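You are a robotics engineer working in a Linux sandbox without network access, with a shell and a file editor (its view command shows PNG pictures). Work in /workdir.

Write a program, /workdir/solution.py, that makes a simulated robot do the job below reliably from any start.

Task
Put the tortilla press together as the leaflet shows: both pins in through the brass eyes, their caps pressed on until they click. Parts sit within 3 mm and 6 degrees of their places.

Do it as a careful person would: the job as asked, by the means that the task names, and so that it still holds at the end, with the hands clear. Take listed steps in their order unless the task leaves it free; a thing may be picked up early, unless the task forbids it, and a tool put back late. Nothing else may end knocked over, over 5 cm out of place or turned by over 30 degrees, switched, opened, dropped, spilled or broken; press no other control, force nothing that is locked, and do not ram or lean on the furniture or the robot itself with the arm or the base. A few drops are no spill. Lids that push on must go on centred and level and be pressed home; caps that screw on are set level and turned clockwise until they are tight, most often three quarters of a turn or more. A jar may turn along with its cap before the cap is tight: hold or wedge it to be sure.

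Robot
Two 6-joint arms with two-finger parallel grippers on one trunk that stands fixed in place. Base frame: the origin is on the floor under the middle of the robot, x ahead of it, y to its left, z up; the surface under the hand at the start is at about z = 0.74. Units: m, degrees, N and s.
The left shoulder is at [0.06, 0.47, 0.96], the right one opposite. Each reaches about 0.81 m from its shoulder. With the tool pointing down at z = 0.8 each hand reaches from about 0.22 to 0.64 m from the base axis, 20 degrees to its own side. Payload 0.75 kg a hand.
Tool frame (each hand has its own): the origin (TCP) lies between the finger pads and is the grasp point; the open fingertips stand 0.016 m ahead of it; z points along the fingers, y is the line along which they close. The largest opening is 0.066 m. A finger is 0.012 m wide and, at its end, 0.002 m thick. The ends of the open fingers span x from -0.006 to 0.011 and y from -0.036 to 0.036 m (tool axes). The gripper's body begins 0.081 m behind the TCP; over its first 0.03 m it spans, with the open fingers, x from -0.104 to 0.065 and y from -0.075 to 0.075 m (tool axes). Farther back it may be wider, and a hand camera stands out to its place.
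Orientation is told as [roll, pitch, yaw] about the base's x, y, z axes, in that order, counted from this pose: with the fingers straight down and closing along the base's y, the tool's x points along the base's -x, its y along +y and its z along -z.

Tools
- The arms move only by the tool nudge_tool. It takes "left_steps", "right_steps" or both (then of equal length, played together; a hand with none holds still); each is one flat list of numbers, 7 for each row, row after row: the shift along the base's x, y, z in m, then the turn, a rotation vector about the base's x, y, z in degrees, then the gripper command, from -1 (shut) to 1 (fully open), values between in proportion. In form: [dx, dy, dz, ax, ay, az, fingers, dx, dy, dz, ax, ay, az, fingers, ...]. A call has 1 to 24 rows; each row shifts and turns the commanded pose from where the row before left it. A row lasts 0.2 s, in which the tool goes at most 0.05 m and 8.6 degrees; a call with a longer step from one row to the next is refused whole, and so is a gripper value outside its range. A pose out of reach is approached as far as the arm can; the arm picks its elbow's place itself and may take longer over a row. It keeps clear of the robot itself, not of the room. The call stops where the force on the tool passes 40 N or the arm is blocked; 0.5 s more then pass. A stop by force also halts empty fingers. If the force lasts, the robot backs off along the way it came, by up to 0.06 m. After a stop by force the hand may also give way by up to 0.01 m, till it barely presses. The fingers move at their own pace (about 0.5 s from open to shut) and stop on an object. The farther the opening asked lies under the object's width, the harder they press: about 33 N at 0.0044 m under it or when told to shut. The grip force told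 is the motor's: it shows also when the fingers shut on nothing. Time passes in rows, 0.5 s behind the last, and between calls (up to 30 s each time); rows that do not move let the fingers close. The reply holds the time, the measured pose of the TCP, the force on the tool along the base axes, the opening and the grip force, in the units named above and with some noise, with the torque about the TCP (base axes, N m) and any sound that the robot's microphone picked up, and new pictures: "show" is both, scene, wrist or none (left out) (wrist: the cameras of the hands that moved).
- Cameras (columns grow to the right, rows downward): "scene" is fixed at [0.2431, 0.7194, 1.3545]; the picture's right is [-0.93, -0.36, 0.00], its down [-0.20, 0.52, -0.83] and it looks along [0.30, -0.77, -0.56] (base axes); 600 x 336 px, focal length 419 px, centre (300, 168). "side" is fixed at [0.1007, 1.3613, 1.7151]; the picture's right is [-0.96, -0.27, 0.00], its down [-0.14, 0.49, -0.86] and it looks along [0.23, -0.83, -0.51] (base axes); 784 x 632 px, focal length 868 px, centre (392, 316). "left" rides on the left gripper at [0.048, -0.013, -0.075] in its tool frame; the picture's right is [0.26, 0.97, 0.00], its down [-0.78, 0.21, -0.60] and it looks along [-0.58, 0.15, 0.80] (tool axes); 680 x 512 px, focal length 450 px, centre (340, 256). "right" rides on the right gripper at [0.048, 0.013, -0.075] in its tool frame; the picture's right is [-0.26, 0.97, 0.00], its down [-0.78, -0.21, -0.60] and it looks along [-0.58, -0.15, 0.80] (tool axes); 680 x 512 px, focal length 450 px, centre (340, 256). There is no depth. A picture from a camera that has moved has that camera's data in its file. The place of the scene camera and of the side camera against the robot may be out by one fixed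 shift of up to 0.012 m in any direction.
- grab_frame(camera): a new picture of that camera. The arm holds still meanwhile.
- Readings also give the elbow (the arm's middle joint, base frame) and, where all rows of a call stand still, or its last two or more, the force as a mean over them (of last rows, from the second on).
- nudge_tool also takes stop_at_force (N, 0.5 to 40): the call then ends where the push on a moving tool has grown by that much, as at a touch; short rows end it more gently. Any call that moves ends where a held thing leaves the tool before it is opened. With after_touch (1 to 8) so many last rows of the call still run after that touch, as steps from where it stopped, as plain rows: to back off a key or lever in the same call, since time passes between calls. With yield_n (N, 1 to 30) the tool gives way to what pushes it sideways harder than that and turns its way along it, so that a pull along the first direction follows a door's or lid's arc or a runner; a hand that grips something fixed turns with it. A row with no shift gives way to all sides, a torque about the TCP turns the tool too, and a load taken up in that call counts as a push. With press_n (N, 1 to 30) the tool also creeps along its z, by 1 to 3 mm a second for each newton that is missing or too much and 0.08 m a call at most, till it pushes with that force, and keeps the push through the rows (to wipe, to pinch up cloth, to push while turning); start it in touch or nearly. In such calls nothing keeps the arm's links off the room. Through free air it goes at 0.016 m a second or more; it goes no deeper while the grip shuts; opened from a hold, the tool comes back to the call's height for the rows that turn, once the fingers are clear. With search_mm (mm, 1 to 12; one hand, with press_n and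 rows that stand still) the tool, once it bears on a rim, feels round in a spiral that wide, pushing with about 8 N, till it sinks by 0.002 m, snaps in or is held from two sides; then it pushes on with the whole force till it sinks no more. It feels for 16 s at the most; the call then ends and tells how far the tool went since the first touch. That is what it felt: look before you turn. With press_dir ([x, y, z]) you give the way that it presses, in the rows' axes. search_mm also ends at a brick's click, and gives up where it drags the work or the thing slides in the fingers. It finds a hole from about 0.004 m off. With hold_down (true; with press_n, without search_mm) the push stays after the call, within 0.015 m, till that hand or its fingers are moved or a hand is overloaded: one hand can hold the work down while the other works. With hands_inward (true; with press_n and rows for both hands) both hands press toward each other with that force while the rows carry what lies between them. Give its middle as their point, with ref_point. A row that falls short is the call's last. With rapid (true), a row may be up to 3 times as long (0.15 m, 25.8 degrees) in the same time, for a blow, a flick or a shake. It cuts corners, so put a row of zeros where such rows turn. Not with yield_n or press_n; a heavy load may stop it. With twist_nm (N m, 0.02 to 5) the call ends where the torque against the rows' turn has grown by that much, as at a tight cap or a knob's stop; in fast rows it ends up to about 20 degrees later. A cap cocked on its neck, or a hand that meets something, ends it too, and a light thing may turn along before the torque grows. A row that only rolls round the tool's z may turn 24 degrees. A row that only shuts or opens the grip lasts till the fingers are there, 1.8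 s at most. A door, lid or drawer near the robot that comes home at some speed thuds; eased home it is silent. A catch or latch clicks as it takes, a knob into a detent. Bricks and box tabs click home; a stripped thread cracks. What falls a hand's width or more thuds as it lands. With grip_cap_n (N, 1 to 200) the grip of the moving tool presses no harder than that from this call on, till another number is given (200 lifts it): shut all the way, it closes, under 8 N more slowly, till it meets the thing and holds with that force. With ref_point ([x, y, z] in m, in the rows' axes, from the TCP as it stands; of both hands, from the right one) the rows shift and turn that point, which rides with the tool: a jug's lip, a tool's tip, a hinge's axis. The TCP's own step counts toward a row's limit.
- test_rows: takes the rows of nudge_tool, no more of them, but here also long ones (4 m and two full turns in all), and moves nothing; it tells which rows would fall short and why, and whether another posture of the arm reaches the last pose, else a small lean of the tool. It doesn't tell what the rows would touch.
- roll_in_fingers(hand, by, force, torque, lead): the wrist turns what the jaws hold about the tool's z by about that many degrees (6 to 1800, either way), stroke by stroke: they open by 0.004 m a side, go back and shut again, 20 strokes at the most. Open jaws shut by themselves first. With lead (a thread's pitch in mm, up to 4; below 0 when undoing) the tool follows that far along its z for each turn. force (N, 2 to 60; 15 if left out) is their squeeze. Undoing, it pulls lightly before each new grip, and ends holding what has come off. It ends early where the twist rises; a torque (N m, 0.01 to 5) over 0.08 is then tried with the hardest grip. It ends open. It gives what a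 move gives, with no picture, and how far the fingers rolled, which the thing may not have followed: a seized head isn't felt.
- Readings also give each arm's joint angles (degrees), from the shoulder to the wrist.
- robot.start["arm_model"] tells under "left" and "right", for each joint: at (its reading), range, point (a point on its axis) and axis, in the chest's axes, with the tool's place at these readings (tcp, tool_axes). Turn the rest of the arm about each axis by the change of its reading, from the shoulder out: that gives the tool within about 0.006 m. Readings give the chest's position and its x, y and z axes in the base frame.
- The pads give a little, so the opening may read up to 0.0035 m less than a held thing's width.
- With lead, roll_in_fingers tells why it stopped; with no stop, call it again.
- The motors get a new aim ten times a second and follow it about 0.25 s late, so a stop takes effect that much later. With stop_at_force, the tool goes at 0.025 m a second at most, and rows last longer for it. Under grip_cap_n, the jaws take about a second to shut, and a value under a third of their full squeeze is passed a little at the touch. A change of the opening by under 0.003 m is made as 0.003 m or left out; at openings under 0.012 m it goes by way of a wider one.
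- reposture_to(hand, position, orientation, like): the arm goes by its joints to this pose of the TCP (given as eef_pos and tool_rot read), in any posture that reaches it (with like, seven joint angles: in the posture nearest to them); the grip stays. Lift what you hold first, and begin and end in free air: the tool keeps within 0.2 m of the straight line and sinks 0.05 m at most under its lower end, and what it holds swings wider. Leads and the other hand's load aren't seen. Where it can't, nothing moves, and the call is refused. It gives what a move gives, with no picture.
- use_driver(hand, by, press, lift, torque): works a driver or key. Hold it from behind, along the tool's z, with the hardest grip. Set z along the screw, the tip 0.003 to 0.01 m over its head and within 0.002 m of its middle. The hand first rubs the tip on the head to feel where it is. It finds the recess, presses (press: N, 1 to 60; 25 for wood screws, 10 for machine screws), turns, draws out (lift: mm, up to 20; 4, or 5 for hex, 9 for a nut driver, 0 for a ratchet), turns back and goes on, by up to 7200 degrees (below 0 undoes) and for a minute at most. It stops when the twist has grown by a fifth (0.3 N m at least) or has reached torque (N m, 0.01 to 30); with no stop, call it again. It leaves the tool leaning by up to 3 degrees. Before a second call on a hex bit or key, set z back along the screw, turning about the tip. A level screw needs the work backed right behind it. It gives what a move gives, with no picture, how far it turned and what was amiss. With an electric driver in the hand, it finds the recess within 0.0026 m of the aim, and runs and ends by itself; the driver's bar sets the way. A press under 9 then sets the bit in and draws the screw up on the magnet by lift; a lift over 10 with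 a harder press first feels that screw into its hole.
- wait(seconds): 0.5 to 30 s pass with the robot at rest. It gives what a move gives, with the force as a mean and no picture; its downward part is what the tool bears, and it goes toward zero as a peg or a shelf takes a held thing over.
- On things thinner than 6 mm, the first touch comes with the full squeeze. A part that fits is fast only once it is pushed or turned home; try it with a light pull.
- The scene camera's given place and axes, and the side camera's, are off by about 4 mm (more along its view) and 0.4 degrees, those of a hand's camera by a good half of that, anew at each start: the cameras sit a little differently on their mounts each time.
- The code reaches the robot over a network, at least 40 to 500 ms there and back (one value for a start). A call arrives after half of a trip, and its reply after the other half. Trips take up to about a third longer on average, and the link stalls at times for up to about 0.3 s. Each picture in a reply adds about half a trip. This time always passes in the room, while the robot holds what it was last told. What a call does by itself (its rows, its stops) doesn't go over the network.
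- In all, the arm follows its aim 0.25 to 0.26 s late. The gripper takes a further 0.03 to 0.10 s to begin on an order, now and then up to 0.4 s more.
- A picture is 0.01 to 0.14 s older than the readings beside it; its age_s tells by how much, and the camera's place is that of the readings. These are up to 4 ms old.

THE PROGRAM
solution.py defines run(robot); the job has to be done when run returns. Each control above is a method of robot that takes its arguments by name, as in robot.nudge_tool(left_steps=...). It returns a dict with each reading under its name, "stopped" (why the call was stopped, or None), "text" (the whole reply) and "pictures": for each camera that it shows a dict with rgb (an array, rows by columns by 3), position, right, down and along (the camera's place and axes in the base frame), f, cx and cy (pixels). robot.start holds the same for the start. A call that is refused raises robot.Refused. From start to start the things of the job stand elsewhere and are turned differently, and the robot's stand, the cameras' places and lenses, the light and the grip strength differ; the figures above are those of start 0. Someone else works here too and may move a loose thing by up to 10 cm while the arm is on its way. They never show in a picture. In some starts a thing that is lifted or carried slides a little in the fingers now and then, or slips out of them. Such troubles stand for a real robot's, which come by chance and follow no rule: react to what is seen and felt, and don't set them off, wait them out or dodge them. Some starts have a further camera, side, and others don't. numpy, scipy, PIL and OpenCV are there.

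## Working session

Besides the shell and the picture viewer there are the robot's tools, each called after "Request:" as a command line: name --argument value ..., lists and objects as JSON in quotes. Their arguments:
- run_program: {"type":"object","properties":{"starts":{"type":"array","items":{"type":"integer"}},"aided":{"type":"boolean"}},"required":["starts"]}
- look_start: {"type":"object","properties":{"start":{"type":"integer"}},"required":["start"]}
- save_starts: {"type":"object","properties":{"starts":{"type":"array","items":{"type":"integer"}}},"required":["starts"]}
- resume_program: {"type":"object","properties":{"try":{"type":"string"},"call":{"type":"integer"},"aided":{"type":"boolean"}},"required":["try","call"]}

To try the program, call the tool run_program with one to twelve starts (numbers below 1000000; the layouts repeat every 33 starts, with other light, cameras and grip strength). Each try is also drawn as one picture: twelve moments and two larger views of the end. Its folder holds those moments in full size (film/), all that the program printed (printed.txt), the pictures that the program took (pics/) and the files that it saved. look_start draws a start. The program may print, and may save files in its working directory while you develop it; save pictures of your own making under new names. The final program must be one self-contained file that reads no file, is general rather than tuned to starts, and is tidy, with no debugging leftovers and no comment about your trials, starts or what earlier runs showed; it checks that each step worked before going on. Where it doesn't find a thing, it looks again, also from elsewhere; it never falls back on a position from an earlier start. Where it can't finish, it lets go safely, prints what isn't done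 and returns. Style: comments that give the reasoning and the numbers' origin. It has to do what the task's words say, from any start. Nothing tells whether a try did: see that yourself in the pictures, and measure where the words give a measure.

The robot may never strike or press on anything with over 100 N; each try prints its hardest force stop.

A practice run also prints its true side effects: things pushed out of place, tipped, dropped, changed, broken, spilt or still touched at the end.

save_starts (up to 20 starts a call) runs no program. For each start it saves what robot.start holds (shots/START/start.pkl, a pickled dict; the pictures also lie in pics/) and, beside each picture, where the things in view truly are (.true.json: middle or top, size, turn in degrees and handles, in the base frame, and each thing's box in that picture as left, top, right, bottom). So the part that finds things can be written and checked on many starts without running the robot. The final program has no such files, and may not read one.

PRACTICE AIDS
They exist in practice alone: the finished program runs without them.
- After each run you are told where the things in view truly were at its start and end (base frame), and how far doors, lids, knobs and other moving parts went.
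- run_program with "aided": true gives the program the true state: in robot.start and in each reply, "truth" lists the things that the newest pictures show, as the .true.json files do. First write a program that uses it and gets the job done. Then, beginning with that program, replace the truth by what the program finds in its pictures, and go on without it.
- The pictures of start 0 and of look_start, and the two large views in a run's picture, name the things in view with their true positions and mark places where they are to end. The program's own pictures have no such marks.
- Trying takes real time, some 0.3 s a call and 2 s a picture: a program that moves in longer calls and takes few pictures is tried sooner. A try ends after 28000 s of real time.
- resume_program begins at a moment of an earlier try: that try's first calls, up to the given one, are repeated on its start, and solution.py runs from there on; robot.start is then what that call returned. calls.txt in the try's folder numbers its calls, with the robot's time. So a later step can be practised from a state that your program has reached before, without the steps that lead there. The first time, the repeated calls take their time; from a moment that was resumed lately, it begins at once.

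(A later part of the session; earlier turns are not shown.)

Request:
run_program --starts '[100,101,103,105,108,109,110,112,113,120,122,124]'

```text
start 100: the program ran to its end; ended at 840 s after 472 calls; force stops 0; side effects: none; picture: runs/021_start100/film.png
truly, at the start (base frame, m): press base middle [0.523, 0.011, 0.805], turned -91.0 degrees; top plate middle [0.551, 0.272, 0.772], turned 91.0 degrees; brass wear block middle [0.614, -0.315, 0.766], turned 175.0 degrees; walnut lever middle [0.441, -0.119, 0.765], turned -97.0 degrees; red-headed pivot pin middle [0.518, -0.252, 0.762], turned 171.0 degrees; red-headed pivot pin middle [0.443, -0.25, 0.762], turned 171.0 degrees; red pin cap middle [0.384, 0.284, 0.762], turned 173.0 degrees; red pin cap middle [0.382, 0.194, 0.762], turned 173.0 degrees; grey prep board middle [0.498, 0.012, 0.752], turned -91.0 degrees
truly, at the end (base frame, m): press base middle [0.414, 0.031, 0.804], turned -90.0 degrees; top plate middle [0.429, 0.03, 0.796], turned -89.0 degrees; brass wear block middle [0.464, 0.031, 0.818], turned -89.0 degrees; walnut lever middle [0.432, 0.03, 0.844], turned -90.0 degrees; red-headed pivot pin middle [0.517, 0.028, 0.805], turned -180.0 degrees; red-headed pivot pin middle [0.313, 0.026, 0.842], turned -178.0 degrees; red pin cap middle [0.313, 0.072, 0.842], turned -179.0 degrees; red pin cap middle [0.516, 0.073, 0.805], turned 1.0 degrees; red tape gun middle [0.574, 0.519, 0.769], turned 10.0 degrees
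truly, parts that move: brown carton right wall turns from 90 (shut) to 0 (open) degrees: 2 at the start, 2 to 2 on the way, 2 at the end; brown carton right bottom flap turns from 90 (shut) to 0 (open) degrees: -0 at the start, -0 to -0 on the way, -0 at the end; brown carton back bottom flap turns from 90 (shut) to 0 (open) degrees: 0 at the start, 0 to 0 on the way, 0 at the end; brown carton back wall turns from 90 (shut) to 0 (open) degrees: 178 at the start, 178 to 178 on the way, 178 at the end
The press is assembled.

start 101: the program ran to its end; ended at 1267 s after 564 calls; force stops 0; side effects: none; picture: runs/021_start101/film.png
truly, at the start (base frame, m): press base middle [0.495, -0.09, 0.805], turned 15.0 degrees; top plate middle [0.49, 0.192, 0.772], turned -89.0 degrees; brass wear block middle [0.598, -0.269, 0.766], turned 47.0 degrees; walnut lever middle [0.315, -0.309, 0.765], turned -175.0 degrees; red-headed pivot pin middle [0.476, -0.296, 0.762], turned 173.0 degrees; red-headed pivot pin middle [0.401, -0.297, 0.762], turned 173.0 degrees; red pin cap middle [0.325, 0.235, 0.762], turned 175.0 degrees; red pin cap middle [0.326, 0.145, 0.762], turned 175.0 degrees; grey prep board middle [0.448, -0.033, 0.752], turned -89.0 degrees
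truly, at the end (base frame, m): press base middle [0.429, 0.006, 0.805], turned -89.0 degrees; top plate middle [0.444, 0.005, 0.797], turned -89.0 degrees; brass wear block middle [0.479, 0.005, 0.819], turned 91.0 degrees; walnut lever middle [0.448, 0.005, 0.846], turned -89.0 degrees; red-headed pivot pin middle [0.532, 0.003, 0.804], turned -179.0 degrees; red-headed pivot pin middle [0.329, 0.0, 0.845], turned -178.0 degrees; red pin cap middle [0.329, 0.046, 0.846], turned 0.0 degrees; red pin cap middle [0.532, 0.048, 0.804], turned -179.0 degrees; red tape gun middle [0.524, 0.519, 0.769], turned 10.0 degrees; brown carton right bottom flap middle [0.365, 0.69, 0.744], turned to -0.0 degrees (shut 90.0, open 0.0); brown carton back bottom flap middle [0.361, 0.725, 0.751], turned to 0.0 degrees (shut 90.0, open 0.0); brown carton right wall middle [0.45, 0.69, 0.744], turned to 2.0 degrees (shut 90.0, open 0.0)
truly, parts that move: brown carton right bottom flap turns from 90 (shut) to 0 (open) degrees: -0 at the start, -0 to -0 on the way, -0 at the end; brown carton back bottom flap turns from 90 (shut) to 0 (open) degrees: 0 at the start, 0 to 0 on the way, 0 at the end; brown carton right wall turns from 90 (shut) to 0 (open) degrees: 2 at the start, 2 to 2 on the way, 2 at the end
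Trouble: the plate has moved.
The press is assembled.

start 103: the program ran to its end; ended at 1232 s after 585 calls; force stops 0; side effects: none; picture: runs/021_start103/film.png
truly, at the start (base frame, m): press base middle [0.508, -0.022, 0.805], turned -1.0 degrees; top plate middle [0.49, 0.272, 0.772], turned -89.0 degrees; brass wear block middle [0.57, -0.274, 0.766], turned -103.0 degrees; walnut lever middle [0.292, -0.138, 0.765], turned -180.0 degrees; red-headed pivot pin middle [0.478, -0.216, 0.762], turned 173.0 degrees; red-headed pivot pin middle [0.403, -0.217, 0.762], turned 173.0 degrees; red pin cap middle [0.324, 0.315, 0.762], turned 176.0 degrees; red pin cap middle [0.325, 0.225, 0.762], turned 176.0 degrees; grey prep board middle [0.449, 0.047, 0.752], turned -89.0 degrees
truly, at the end (base frame, m): press base middle [0.446, 0.015, 0.805], turned -88.0 degrees; top plate middle [0.461, 0.015, 0.797], turned -88.0 degrees; brass wear block middle [0.496, 0.016, 0.819], turned -87.0 degrees; walnut lever middle [0.464, 0.015, 0.846], turned -88.0 degrees; red-headed pivot pin middle [0.549, 0.015, 0.805], turned -178.0 degrees; red-headed pivot pin middle [0.346, 0.008, 0.845], turned -177.0 degrees; red pin cap middle [0.345, 0.053, 0.846], turned 0.0 degrees; red pin cap middle [0.548, 0.06, 0.805], turned -178.0 degrees; red tape gun middle [0.524, 0.569, 0.769], turned 10.0 degrees
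truly, parts that move: brown carton right wall turns from 90 (shut) to 0 (open) degrees: 2 at the start, 2 to 2 on the way, 2 at the end; brown carton right bottom flap turns from 90 (shut) to 0 (open) degrees: -0 at the start, -0 to -0 on the way, -0 at the end; brown carton back wall turns from 90 (shut) to 0 (open) degrees: 178 at the start, 178 to 178 on the way, 178 at the end; brown carton back bottom flap turns from 90 (shut) to 0 (open) degrees: 0 at the start, 0 to 0 on the way, 0 at the end
Trouble: the plate has moved.
Trouble: stopped in row 7 (left hand): the held thing left the tool; the commanded pose is now the measured one.
The press is assembled.

start 105: the program ran to its end; ended at 1441 s after 665 calls; force stops 0; side effects: none; picture: runs/021_start105/film.png
truly, at the start (base frame, m): press base middle [0.439, 0.05, 0.805], turned 90.0 degrees; top plate middle [0.49, 0.29, 0.772], turned -89.0 degrees; brass wear block middle [0.536, -0.124, 0.764], turned 122.0 degrees; walnut lever middle [0.458, -0.086, 0.765], turned -89.0 degrees; red-headed pivot pin middle [0.482, -0.198, 0.762], turned 173.0 degrees; red-headed pivot pin middle [0.407, -0.2, 0.762], turned 173.0 degrees; red pin cap middle [0.323, 0.331, 0.762], turned 176.0 degrees; red pin cap middle [0.326, 0.241, 0.762], turned 176.0 degrees; grey prep board middle [0.45, 0.064, 0.752], turned -89.0 degrees
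truly, at the end (base frame, m): press base middle [0.429, 0.032, 0.805], turned 94.0 degrees; top plate middle [0.415, 0.031, 0.797], turned 93.0 degrees; brass wear block middle [0.38, 0.029, 0.819], turned 94.0 degrees; walnut lever middle [0.411, 0.032, 0.846], turned 93.0 degrees; red-headed pivot pin middle [0.529, 0.042, 0.845], turned -178.0 degrees; red-headed pivot pin middle [0.326, 0.029, 0.805], turned 161.0 degrees; red pin cap middle [0.532, -0.003, 0.846], turned -177.0 degrees; red pin cap middle [0.33, -0.016, 0.805], turned 12.0 degrees; red tape gun middle [0.524, 0.569, 0.769], turned 10.0 degrees
truly, parts that move: brown carton right bottom flap turns from 90 (shut) to 0 (open) degrees: -0 at the start, -0 to -0 on the way, -0 at the end; brown carton back bottom flap turns from 90 (shut) to 0 (open) degrees: 0 at the start, 0 to 0 on the way, 0 at the end
Trouble: the plate has moved.
The press is assembled.

start 108: the program ran to its end; ended at 1088 s after 552 calls; force stops 0; side effects: none; picture: runs/021_start108/film.png
truly, at the start (base frame, m): press base middle [0.575, 0.036, 0.805], turned -74.0 degrees; top plate middle [0.595, 0.307, 0.772], turned 4.0 degrees; brass wear block middle [0.629, -0.279, 0.766], turned -164.0 degrees; walnut lever middle [0.397, 0.01, 0.765], turned -177.0 degrees; red-headed pivot pin middle [0.58, -0.248, 0.762], turned 172.0 degrees; red-headed pivot pin middle [0.505, -0.248, 0.762], turned 172.0 degrees; red pin cap middle [0.435, 0.285, 0.762], turned 175.0 degrees; red pin cap middle [0.435, 0.195, 0.762], turned 175.0 degrees; grey prep board middle [0.555, 0.015, 0.752], turned -90.0 degrees
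truly, at the end (base frame, m): press base middle [0.457, 0.013, 0.804], turned -90.0 degrees; top plate middle [0.471, 0.014, 0.795], turned -90.0 degrees; brass wear block middle [0.506, 0.014, 0.818], turned -90.0 degrees; walnut lever middle [0.475, 0.014, 0.844], turned -90.0 degrees; red-headed pivot pin middle [0.56, 0.009, 0.805], turned -178.0 degrees; red-headed pivot pin middle [0.356, 0.009, 0.842], turned -4.0 degrees; red pin cap middle [0.356, 0.054, 0.842], turned 0.0 degrees; red pin cap middle [0.56, 0.055, 0.805], turned -180.0 degrees
truly, parts that move: brown carton right wall turns from 90 (shut) to 0 (open) degrees: 2 at the start, 2 to 2 on the way, 2 at the end; brown carton right bottom flap turns from 90 (shut) to 0 (open) degrees: -0 at the start, -0 to -0 on the way, -0 at the end; brown carton back top flap turns from 90 (shut) to 0 (open) degrees: 0 at the start, 0 to 0 on the way, 0 at the end; brown carton back wall turns from 90 (shut) to 0 (open) degrees: 178 at the start, 178 to 178 on the way, 178 at the end; brown carton back bottom flap turns from 90 (shut) to 0 (open) degrees: 0 at the start, 0 to 0 on the way, 0 at the end
The press is assembled.

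start 109: the program ran to its end; ended at 1023 s after 518 calls; force stops 0; side effects: none; picture: runs/021_start109/film.png
truly, at the start (base frame, m): press base middle [0.48, -0.085, 0.805], turned -90.0 degrees; top plate middle [0.523, 0.148, 0.772], turned -108.0 degrees; brass wear block middle [0.582, -0.418, 0.766], turned 31.0 degrees; walnut lever middle [0.4, -0.253, 0.765], turned -82.0 degrees; red-headed pivot pin middle [0.48, -0.348, 0.762], turned 172.0 degrees; red-headed pivot pin middle [0.405, -0.348, 0.762], turned 172.0 degrees; red pin cap middle [0.335, 0.185, 0.762], turned 175.0 degrees; red pin cap middle [0.335, 0.095, 0.762], turned 175.0 degrees; grey prep board middle [0.455, -0.085, 0.752], turned -90.0 degrees
truly, at the end (base frame, m): press base middle [0.434, 0.0, 0.805], turned -92.0 degrees; top plate middle [0.448, -0.002, 0.797], turned -91.0 degrees; brass wear block middle [0.484, -0.002, 0.819], turned 89.0 degrees; walnut lever middle [0.452, 0.0, 0.846], turned -92.0 degrees; red-headed pivot pin middle [0.536, -0.007, 0.804], turned -6.0 degrees; red-headed pivot pin middle [0.334, 0.0, 0.845], turned 178.0 degrees; red pin cap middle [0.335, 0.046, 0.845], turned -2.0 degrees; red pin cap middle [0.538, 0.038, 0.805], turned 179.0 degrees; red tape gun middle [0.524, 0.419, 0.769], turned 10.0 degrees; brown carton back wall middle [0.45, 0.625, 0.751], turned to 178.0 degrees (shut 90.0, open 0.0)
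truly, parts that move: brown carton back wall turns from 90 (shut) to 0 (open) degrees: 178 at the start, 178 to 178 on the way, 178 at the end; brown carton back top flap turns from 90 (shut) to 0 (open) degrees: 0 at the start, 0 to 0 on the way, 0 at the end; brown carton back bottom flap turns from 90 (shut) to 0 (open) degrees: 0 at the start, 0 to 0 on the way, 0 at the end; brown carton right bottom flap turns from 90 (shut) to 0 (open) degrees: -0 at the start, -0 to -0 on the way, -0 at the end; brown carton right wall turns from 90 (shut) to 0 (open) degrees: 2 at the start, 2 to 2 on the way, 2 at the end
The press is assembled.

start 110: the program ran to its end; ended at 1208 s after 651 calls; force stops 0; side effects: none; picture: runs/021_start110/film.png
truly, at the start (base frame, m): press base middle [0.556, -0.14, 0.805], turned 93.0 degrees; top plate middle [0.594, 0.132, 0.772], turned -17.0 degrees; brass wear block middle [0.621, -0.346, 0.766], turned 45.0 degrees; walnut lever middle [0.555, -0.271, 0.765], turned -92.0 degrees; red-headed pivot pin middle [0.572, -0.384, 0.762], turned 170.0 degrees; red-headed pivot pin middle [0.497, -0.381, 0.762], turned 170.0 degrees; red pin cap middle [0.448, 0.154, 0.762], turned 172.0 degrees; red pin cap middle [0.444, 0.064, 0.762], turned 172.0 degrees; grey prep board middle [0.557, -0.121, 0.752], turned -92.0 degrees
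truly, at the end (base frame, m): press base middle [0.46, -0.009, 0.804], turned 90.0 degrees; top plate middle [0.445, -0.008, 0.795], turned 90.0 degrees; brass wear block middle [0.41, -0.007, 0.816], turned 89.0 degrees; walnut lever middle [0.44, -0.008, 0.844], turned 90.0 degrees; red-headed pivot pin middle [0.559, -0.005, 0.846], turned 180.0 degrees; red-headed pivot pin middle [0.356, -0.004, 0.801], turned 1.0 degrees; red pin cap middle [0.356, -0.049, 0.801], turned 0.0 degrees; red pin cap middle [0.559, -0.05, 0.846], turned 179.0 degrees
truly, parts that move: brown carton right bottom flap turns from 90 (shut) to 0 (open) degrees: -0 at the start, -0 to -0 on the way, -0 at the end; brown carton back bottom flap turns from 90 (shut) to 0 (open) degrees: 0 at the start, 0 to 0 on the way, 0 at the end
The press is assembled.

start 112: the program ran to its end; ended at 981 s after 528 calls; force stops 0; side effects: none; picture: runs/021_start112/film.png
truly, at the start (base frame, m): press base middle [0.489, -0.09, 0.805], turned -79.0 degrees; top plate middle [0.55, 0.14, 0.772], turned -90.0 degrees; brass wear block middle [0.7, -0.179, 0.76], turned -78.0 degrees; walnut lever middle [0.509, -0.235, 0.765], turned -90.0 degrees; red-headed pivot pin middle [0.53, -0.348, 0.762], turned 172.0 degrees; red-headed pivot pin middle [0.455, -0.348, 0.762], turned 172.0 degrees; red pin cap middle [0.385, 0.185, 0.762], turned 175.0 degrees; red pin cap middle [0.385, 0.095, 0.762], turned 175.0 degrees; grey prep board middle [0.505, -0.085, 0.752], turned -90.0 degrees
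truly, at the end (base frame, m): press base middle [0.422, -0.004, 0.804], turned -93.0 degrees; top plate middle [0.437, -0.006, 0.796], turned -92.0 degrees; brass wear block middle [0.472, -0.008, 0.818], turned -92.0 degrees; walnut lever middle [0.439, -0.004, 0.844], turned -93.0 degrees; red-headed pivot pin middle [0.524, -0.013, 0.805], turned 178.0 degrees; red-headed pivot pin middle [0.321, -0.003, 0.842], turned 179.0 degrees; red pin cap middle [0.323, 0.042, 0.842], turned -6.0 degrees; red pin cap middle [0.527, 0.032, 0.805], turned 177.0 degrees; red tape gun middle [0.574, 0.419, 0.769], turned 10.0 degrees
truly, parts that move: brown carton back bottom flap turns from 90 (shut) to 0 (open) degrees: 0 at the start, 0 to 0 on the way, 0 at the end; brown carton back wall turns from 90 (shut) to 0 (open) degrees: 178 at the start, 178 to 178 on the way, 178 at the end; brown carton right bottom flap turns from 90 (shut) to 0 (open) degrees: -0 at the start, -0 to -0 on the way, -0 at the end; brown carton back top flap turns from 90 (shut) to 0 (open) degrees: 0 at the start, 0 to 0 on the way, 0 at the end; brown carton right wall turns from 90 (shut) to 0 (open) degrees: 2 at the start, 2 to 2 on the way, 2 at the end; brown carton right top flap turns from 90 (shut) to 0 (open) degrees: -0 at the start, -0 to -0 on the way, -0 at the end
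The press is assembled.

start 113: the program ran to its end; ended at 1377 s after 610 calls; force stops 0; side effects: none; picture: runs/021_start113/film.png
truly, at the start (base frame, m): press base middle [0.498, 0.035, 0.805], turned 90.0 degrees; top plate middle [0.518, 0.324, 0.772], turned -110.0 degrees; brass wear block middle [0.611, -0.275, 0.766], turned 11.0 degrees; walnut lever middle [0.479, -0.098, 0.765], turned -88.0 degrees; red-headed pivot pin middle [0.503, -0.21, 0.762], turned 174.0 degrees; red-headed pivot pin middle [0.428, -0.212, 0.762], turned 174.0 degrees; red pin cap middle [0.342, 0.318, 0.762], turned 176.0 degrees; red pin cap middle [0.345, 0.228, 0.762], turned 176.0 degrees; grey prep board middle [0.471, 0.052, 0.752], turned -88.0 degrees
truly, at the end (base frame, m): press base middle [0.429, 0.013, 0.805], turned 93.0 degrees; top plate middle [0.415, 0.012, 0.797], turned 94.0 degrees; brass wear block middle [0.38, 0.01, 0.819], turned -87.0 degrees; walnut lever middle [0.411, 0.011, 0.846], turned 93.0 degrees; red-headed pivot pin middle [0.529, 0.022, 0.845], turned -179.0 degrees; red-headed pivot pin middle [0.327, 0.011, 0.805], turned 96.0 degrees; red pin cap middle [0.532, -0.023, 0.845], turned -177.0 degrees; red pin cap middle [0.329, -0.034, 0.805], turned 168.0 degrees; red tape gun middle [0.524, 0.569, 0.769], turned 10.0 degrees
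truly, parts that move: brown carton right bottom flap turns from 90 (shut) to 0 (open) degrees: -0 at the start, -0 to -0 on the way, -0 at the end; brown carton right wall turns from 90 (shut) to 0 (open) degrees: 2 at the start, 2 to 2 on the way, 2 at the end
The press is assembled.

start 120: the program ran to its end; ended at 1368 s after 715 calls; force stops 0; side effects: none; picture: runs/021_start120/film.png
truly, at the start (base frame, m): press base middle [0.493, -0.087, 0.805], turned -94.0 degrees; top plate middle [0.525, 0.161, 0.772], turned -11.0 degrees; brass wear block middle [0.638, -0.385, 0.752], turned 30.0 degrees; walnut lever middle [0.319, -0.386, 0.765], turned -175.0 degrees; red-headed pivot pin middle [0.472, -0.349, 0.762], turned 171.0 degrees; red-headed pivot pin middle [0.397, -0.349, 0.762], turned 171.0 degrees; red pin cap middle [0.332, 0.185, 0.762], turned 174.0 degrees; red pin cap middle [0.331, 0.095, 0.762], turned 174.0 degrees; grey prep board middle [0.45, -0.086, 0.752], turned -91.0 degrees
truly, at the end (base frame, m): press base middle [0.42, -0.006, 0.805], turned -84.0 degrees; top plate middle [0.435, -0.005, 0.797], turned -84.0 degrees; brass wear block middle [0.47, -0.001, 0.819], turned 96.0 degrees; walnut lever middle [0.439, -0.006, 0.846], turned -85.0 degrees; red-headed pivot pin middle [0.523, 0.0, 0.804], turned 6.0 degrees; red-headed pivot pin middle [0.321, -0.02, 0.845], turned -171.0 degrees; red pin cap middle [0.317, 0.025, 0.846], turned 5.0 degrees; red pin cap middle [0.518, 0.045, 0.804], turned 6.0 degrees; brown carton right bottom flap middle [0.365, 0.59, 0.744], turned to -0.0 degrees (shut 90.0, open 0.0); brown carton back bottom flap middle [0.361, 0.625, 0.751],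 turned to 0.0 degrees (shut 90.0, open 0.0); brown carton right wall middle [0.45, 0.59, 0.744], turned to 2.0 degrees (shut 90.0, open 0.0); red tape gun middle [0.524, 0.419, 0.769], turned 10.0 degrees; brown carton back wall middle [0.45, 0.625, 0.751], turned to 178.0 degrees (shut 90.0, open 0.0); brown carton back top flap middle [0.539, 0.625, 0.751], turned to 0.0 degrees (shut 90.0, open 0.0)
truly, parts that move: brown carton right bottom flap turns from 90 (shut) to 0 (open) degrees: -0 at the start, -0 to -0 on the way, -0 at the end; brown carton back bottom flap turns from 90 (shut) to 0 (open) degrees: 0 at the start, 0 to 0 on the way, 0 at the end; brown carton right wall turns from 90 (shut) to 0 (open) degrees: 2 at the start, 2 to 2 on the way, 2 at the end; brown carton back wall turns from 90 (shut) to 0 (open) degrees: 178 at the start, 178 to 178 on the way, 178 at the end; brown carton back top flap turns from 90 (shut) to 0 (open) degrees: 0 at the start, 0 to 0 on the way, 0 at the end
Trouble: the block does not go in.
The press is assembled.

start 122: the program ran to its end; ended at 978 s after 435 calls; force stops 0; side effects: none; picture: runs/021_start122/film.png
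truly, at the start (base frame, m): press base middle [0.503, 0.042, 0.805], turned 85.0 degrees; top plate middle [0.567, 0.306, 0.772], turned -113.0 degrees; brass wear block middle [0.699, -0.141, 0.752], turned -174.0 degrees; walnut lever middle [0.515, -0.099, 0.765], turned -92.0 degrees; red-headed pivot pin middle [0.533, -0.212, 0.762], turned 170.0 degrees; red-headed pivot pin middle [0.458, -0.21, 0.762], turned 170.0 degrees; red pin cap middle [0.403, 0.324, 0.762], turned 173.0 degrees; red pin cap middle [0.401, 0.234, 0.762], turned 173.0 degrees; grey prep board middle [0.516, 0.051, 0.752], turned -92.0 degrees
truly, at the end (base frame, m): press base middle [0.424, 0.003, 0.804], turned 93.0 degrees; top plate middle [0.409, 0.002, 0.795], turned 93.0 degrees; brass wear block middle [0.771, -0.161, 0.752], turned -165.0 degrees; walnut lever middle [0.376, -0.228, 0.765], turned 28.0 degrees; red-headed pivot pin middle [0.533, -0.213, 0.762], turned 171.0 degrees; red-headed pivot pin middle [0.32, 0.001, 0.801], turned 4.0 degrees; red pin cap middle [0.403, 0.324, 0.762], turned 173.0 degrees; red pin cap middle [0.323, -0.044, 0.801], turned 7.0 degrees
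truly, parts that move: brown carton right wall turns from 90 (shut) to 0 (open) degrees: 2 at the start, 2 to 2 on the way, 2 at the end
Trouble: the block has moved.
Trouble: no hand can bring the block to its place.
Trouble: no hand can bring the block to its place.
Trouble: no hand can bring the block to its place.
Trouble: no hand can bring the block to its place.
Trouble: no hand can bring the block to its place.
Trouble: no hand can bring the block to its place.
Trouble: no hand can bring the block to its place.
Not done: wear block, lever, lever pin, lever cap.

start 124: the program ran to its end; ended at 1151 s after 533 calls; force stops 0; side effects: none; picture: runs/021_start124/film.png
truly, at the start (base frame, m): press base middle [0.477, -0.09, 0.805], turned -89.0 degrees; top plate middle [0.486, 0.184, 0.772], turned -151.0 degrees; brass wear block middle [0.637, -0.387, 0.754], turned -153.0 degrees; walnut lever middle [0.316, -0.284, 0.765], turned 178.0 degrees; red-headed pivot pin middle [0.48, -0.353, 0.762], turned 172.0 degrees; red-headed pivot pin middle [0.405, -0.354, 0.762], turned 172.0 degrees; red pin cap middle [0.329, 0.178, 0.762], turned 175.0 degrees; red pin cap middle [0.33, 0.088, 0.762], turned 175.0 degrees; grey prep board middle [0.452, -0.091, 0.752], turned -89.0 degrees
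truly, at the end (base frame, m): press base middle [0.424, -0.006, 0.805], turned -94.0 degrees; top plate middle [0.439, -0.008, 0.797], turned -93.0 degrees; brass wear block middle [0.474, -0.009, 0.819], turned -93.0 degrees; walnut lever middle [0.442, -0.006, 0.846], turned -94.0 degrees; red-headed pivot pin middle [0.526, -0.016, 0.804], turned 177.0 degrees; red-headed pivot pin middle [0.324, -0.003, 0.845], turned 176.0 degrees; red pin cap middle [0.327, 0.042, 0.845], turned 176.0 degrees; red pin cap middle [0.53, 0.029, 0.804], turned 176.0 degrees; brown carton back bottom flap middle [0.361, 0.625, 0.751], turned to 0.0 degrees (shut 90.0, open 0.0); brown carton right wall middle [0.45, 0.59, 0.744], turned to 2.0 degrees (shut 90.0, open 0.0); red tape gun middle [0.524, 0.419, 0.769], turned 10.0 degrees; brown carton back wall middle [0.45, 0.625, 0.751], turned to 178.0 degrees (shut 90.0, open 0.0)
truly, parts that move: brown carton back bottom flap turns from 90 (shut) to 0 (open) degrees: 0 at the start, 0 to 0 on the way, 0 at the end; brown carton right wall turns from 90 (shut) to 0 (open) degrees: 2 at the start, 2 to 2 on the way, 2 at the end; brown carton back wall turns from 90 (shut) to 0 (open) degrees: 178 at the start, 178 to 178 on the way, 178 at the end; brown carton back top flap turns from 90 (shut) to 0 (open) degrees: 0 at the start, 0 to 0 on the way, 0 at the end; brown carton right bottom flap turns from 90 (shut) to 0 (open) degrees: -0 at the start, -0 to -0 on the way, -0 at the end
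The press is assembled.
```

```bash
cd /workdir && ls && wc -l src/*.py && ls tries 2>/dev/null | tail -15; cat dev/tr; cat dev/f; cat dev/mo
```

```text
dev
mont.py
pics
runs
shots
solution.py
src
start0
tmp
trace.txt
   244 src/10_geom.py
   101 src/20_models.py
   336 src/30_vision.py
   493 src/40_world.py
   111 src/50_arm.py
   108 src/60_plan.py
   328 src/65_grasp.py
   143 src/70_rig.py
   205 src/80_job.py
   278 src/85_job.py
  2347 total
#!/bin/bash
# tr run from to [all]
f=$(ls -d /workdir/runs/$1)/trace.txt
sed 's/  */ /g; s/\[ /[/g; s/ \]/]/g; s/\. /  /g; s/  */ /g' $f | awk -v a=${2:-0} -v b=${3:-99999} '$1+0>=a && $1+0<=b && $1 ~ /^[0-9]+$/' | if [ -z "$4" ]; then grep -v ' err \[' | grep -v -E ' (watch|width|fetch|seize) '; else cat; fi | cut -c1-${W:-170}
#!/bin/bash
grep -a -E "FORCED|TRUE|TROUBLE|find |plan|slip|TEXT|${4:-zzz}" /workdir/runs/${1/_/_start}/trace.txt | awk -v a=$2 -v b=$3 '$1>=a && $1<=b' | sed 's/  */ /g; s/\. / /g; s/\[ /[/g' | cut -c1-${W:-150}; echo
#!/usr/bin/env python3
# mo run cols scale n n n   -> tmp/m1.png (overlay pictures)
import sys,cv2;sys.path.insert(0,'/workdir')
from mont import mont
run=sys.argv[1].replace('_start','_').replace('_','_start');ns=sys.argv[4:]
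mont([cv2.imread(f'/workdir/runs/{run}/o{int(n):03d}.jpg') for n in ns],'/workdir/tmp/m1.png',int(sys.argv[2]),float(sys.argv[3]),ns)
```

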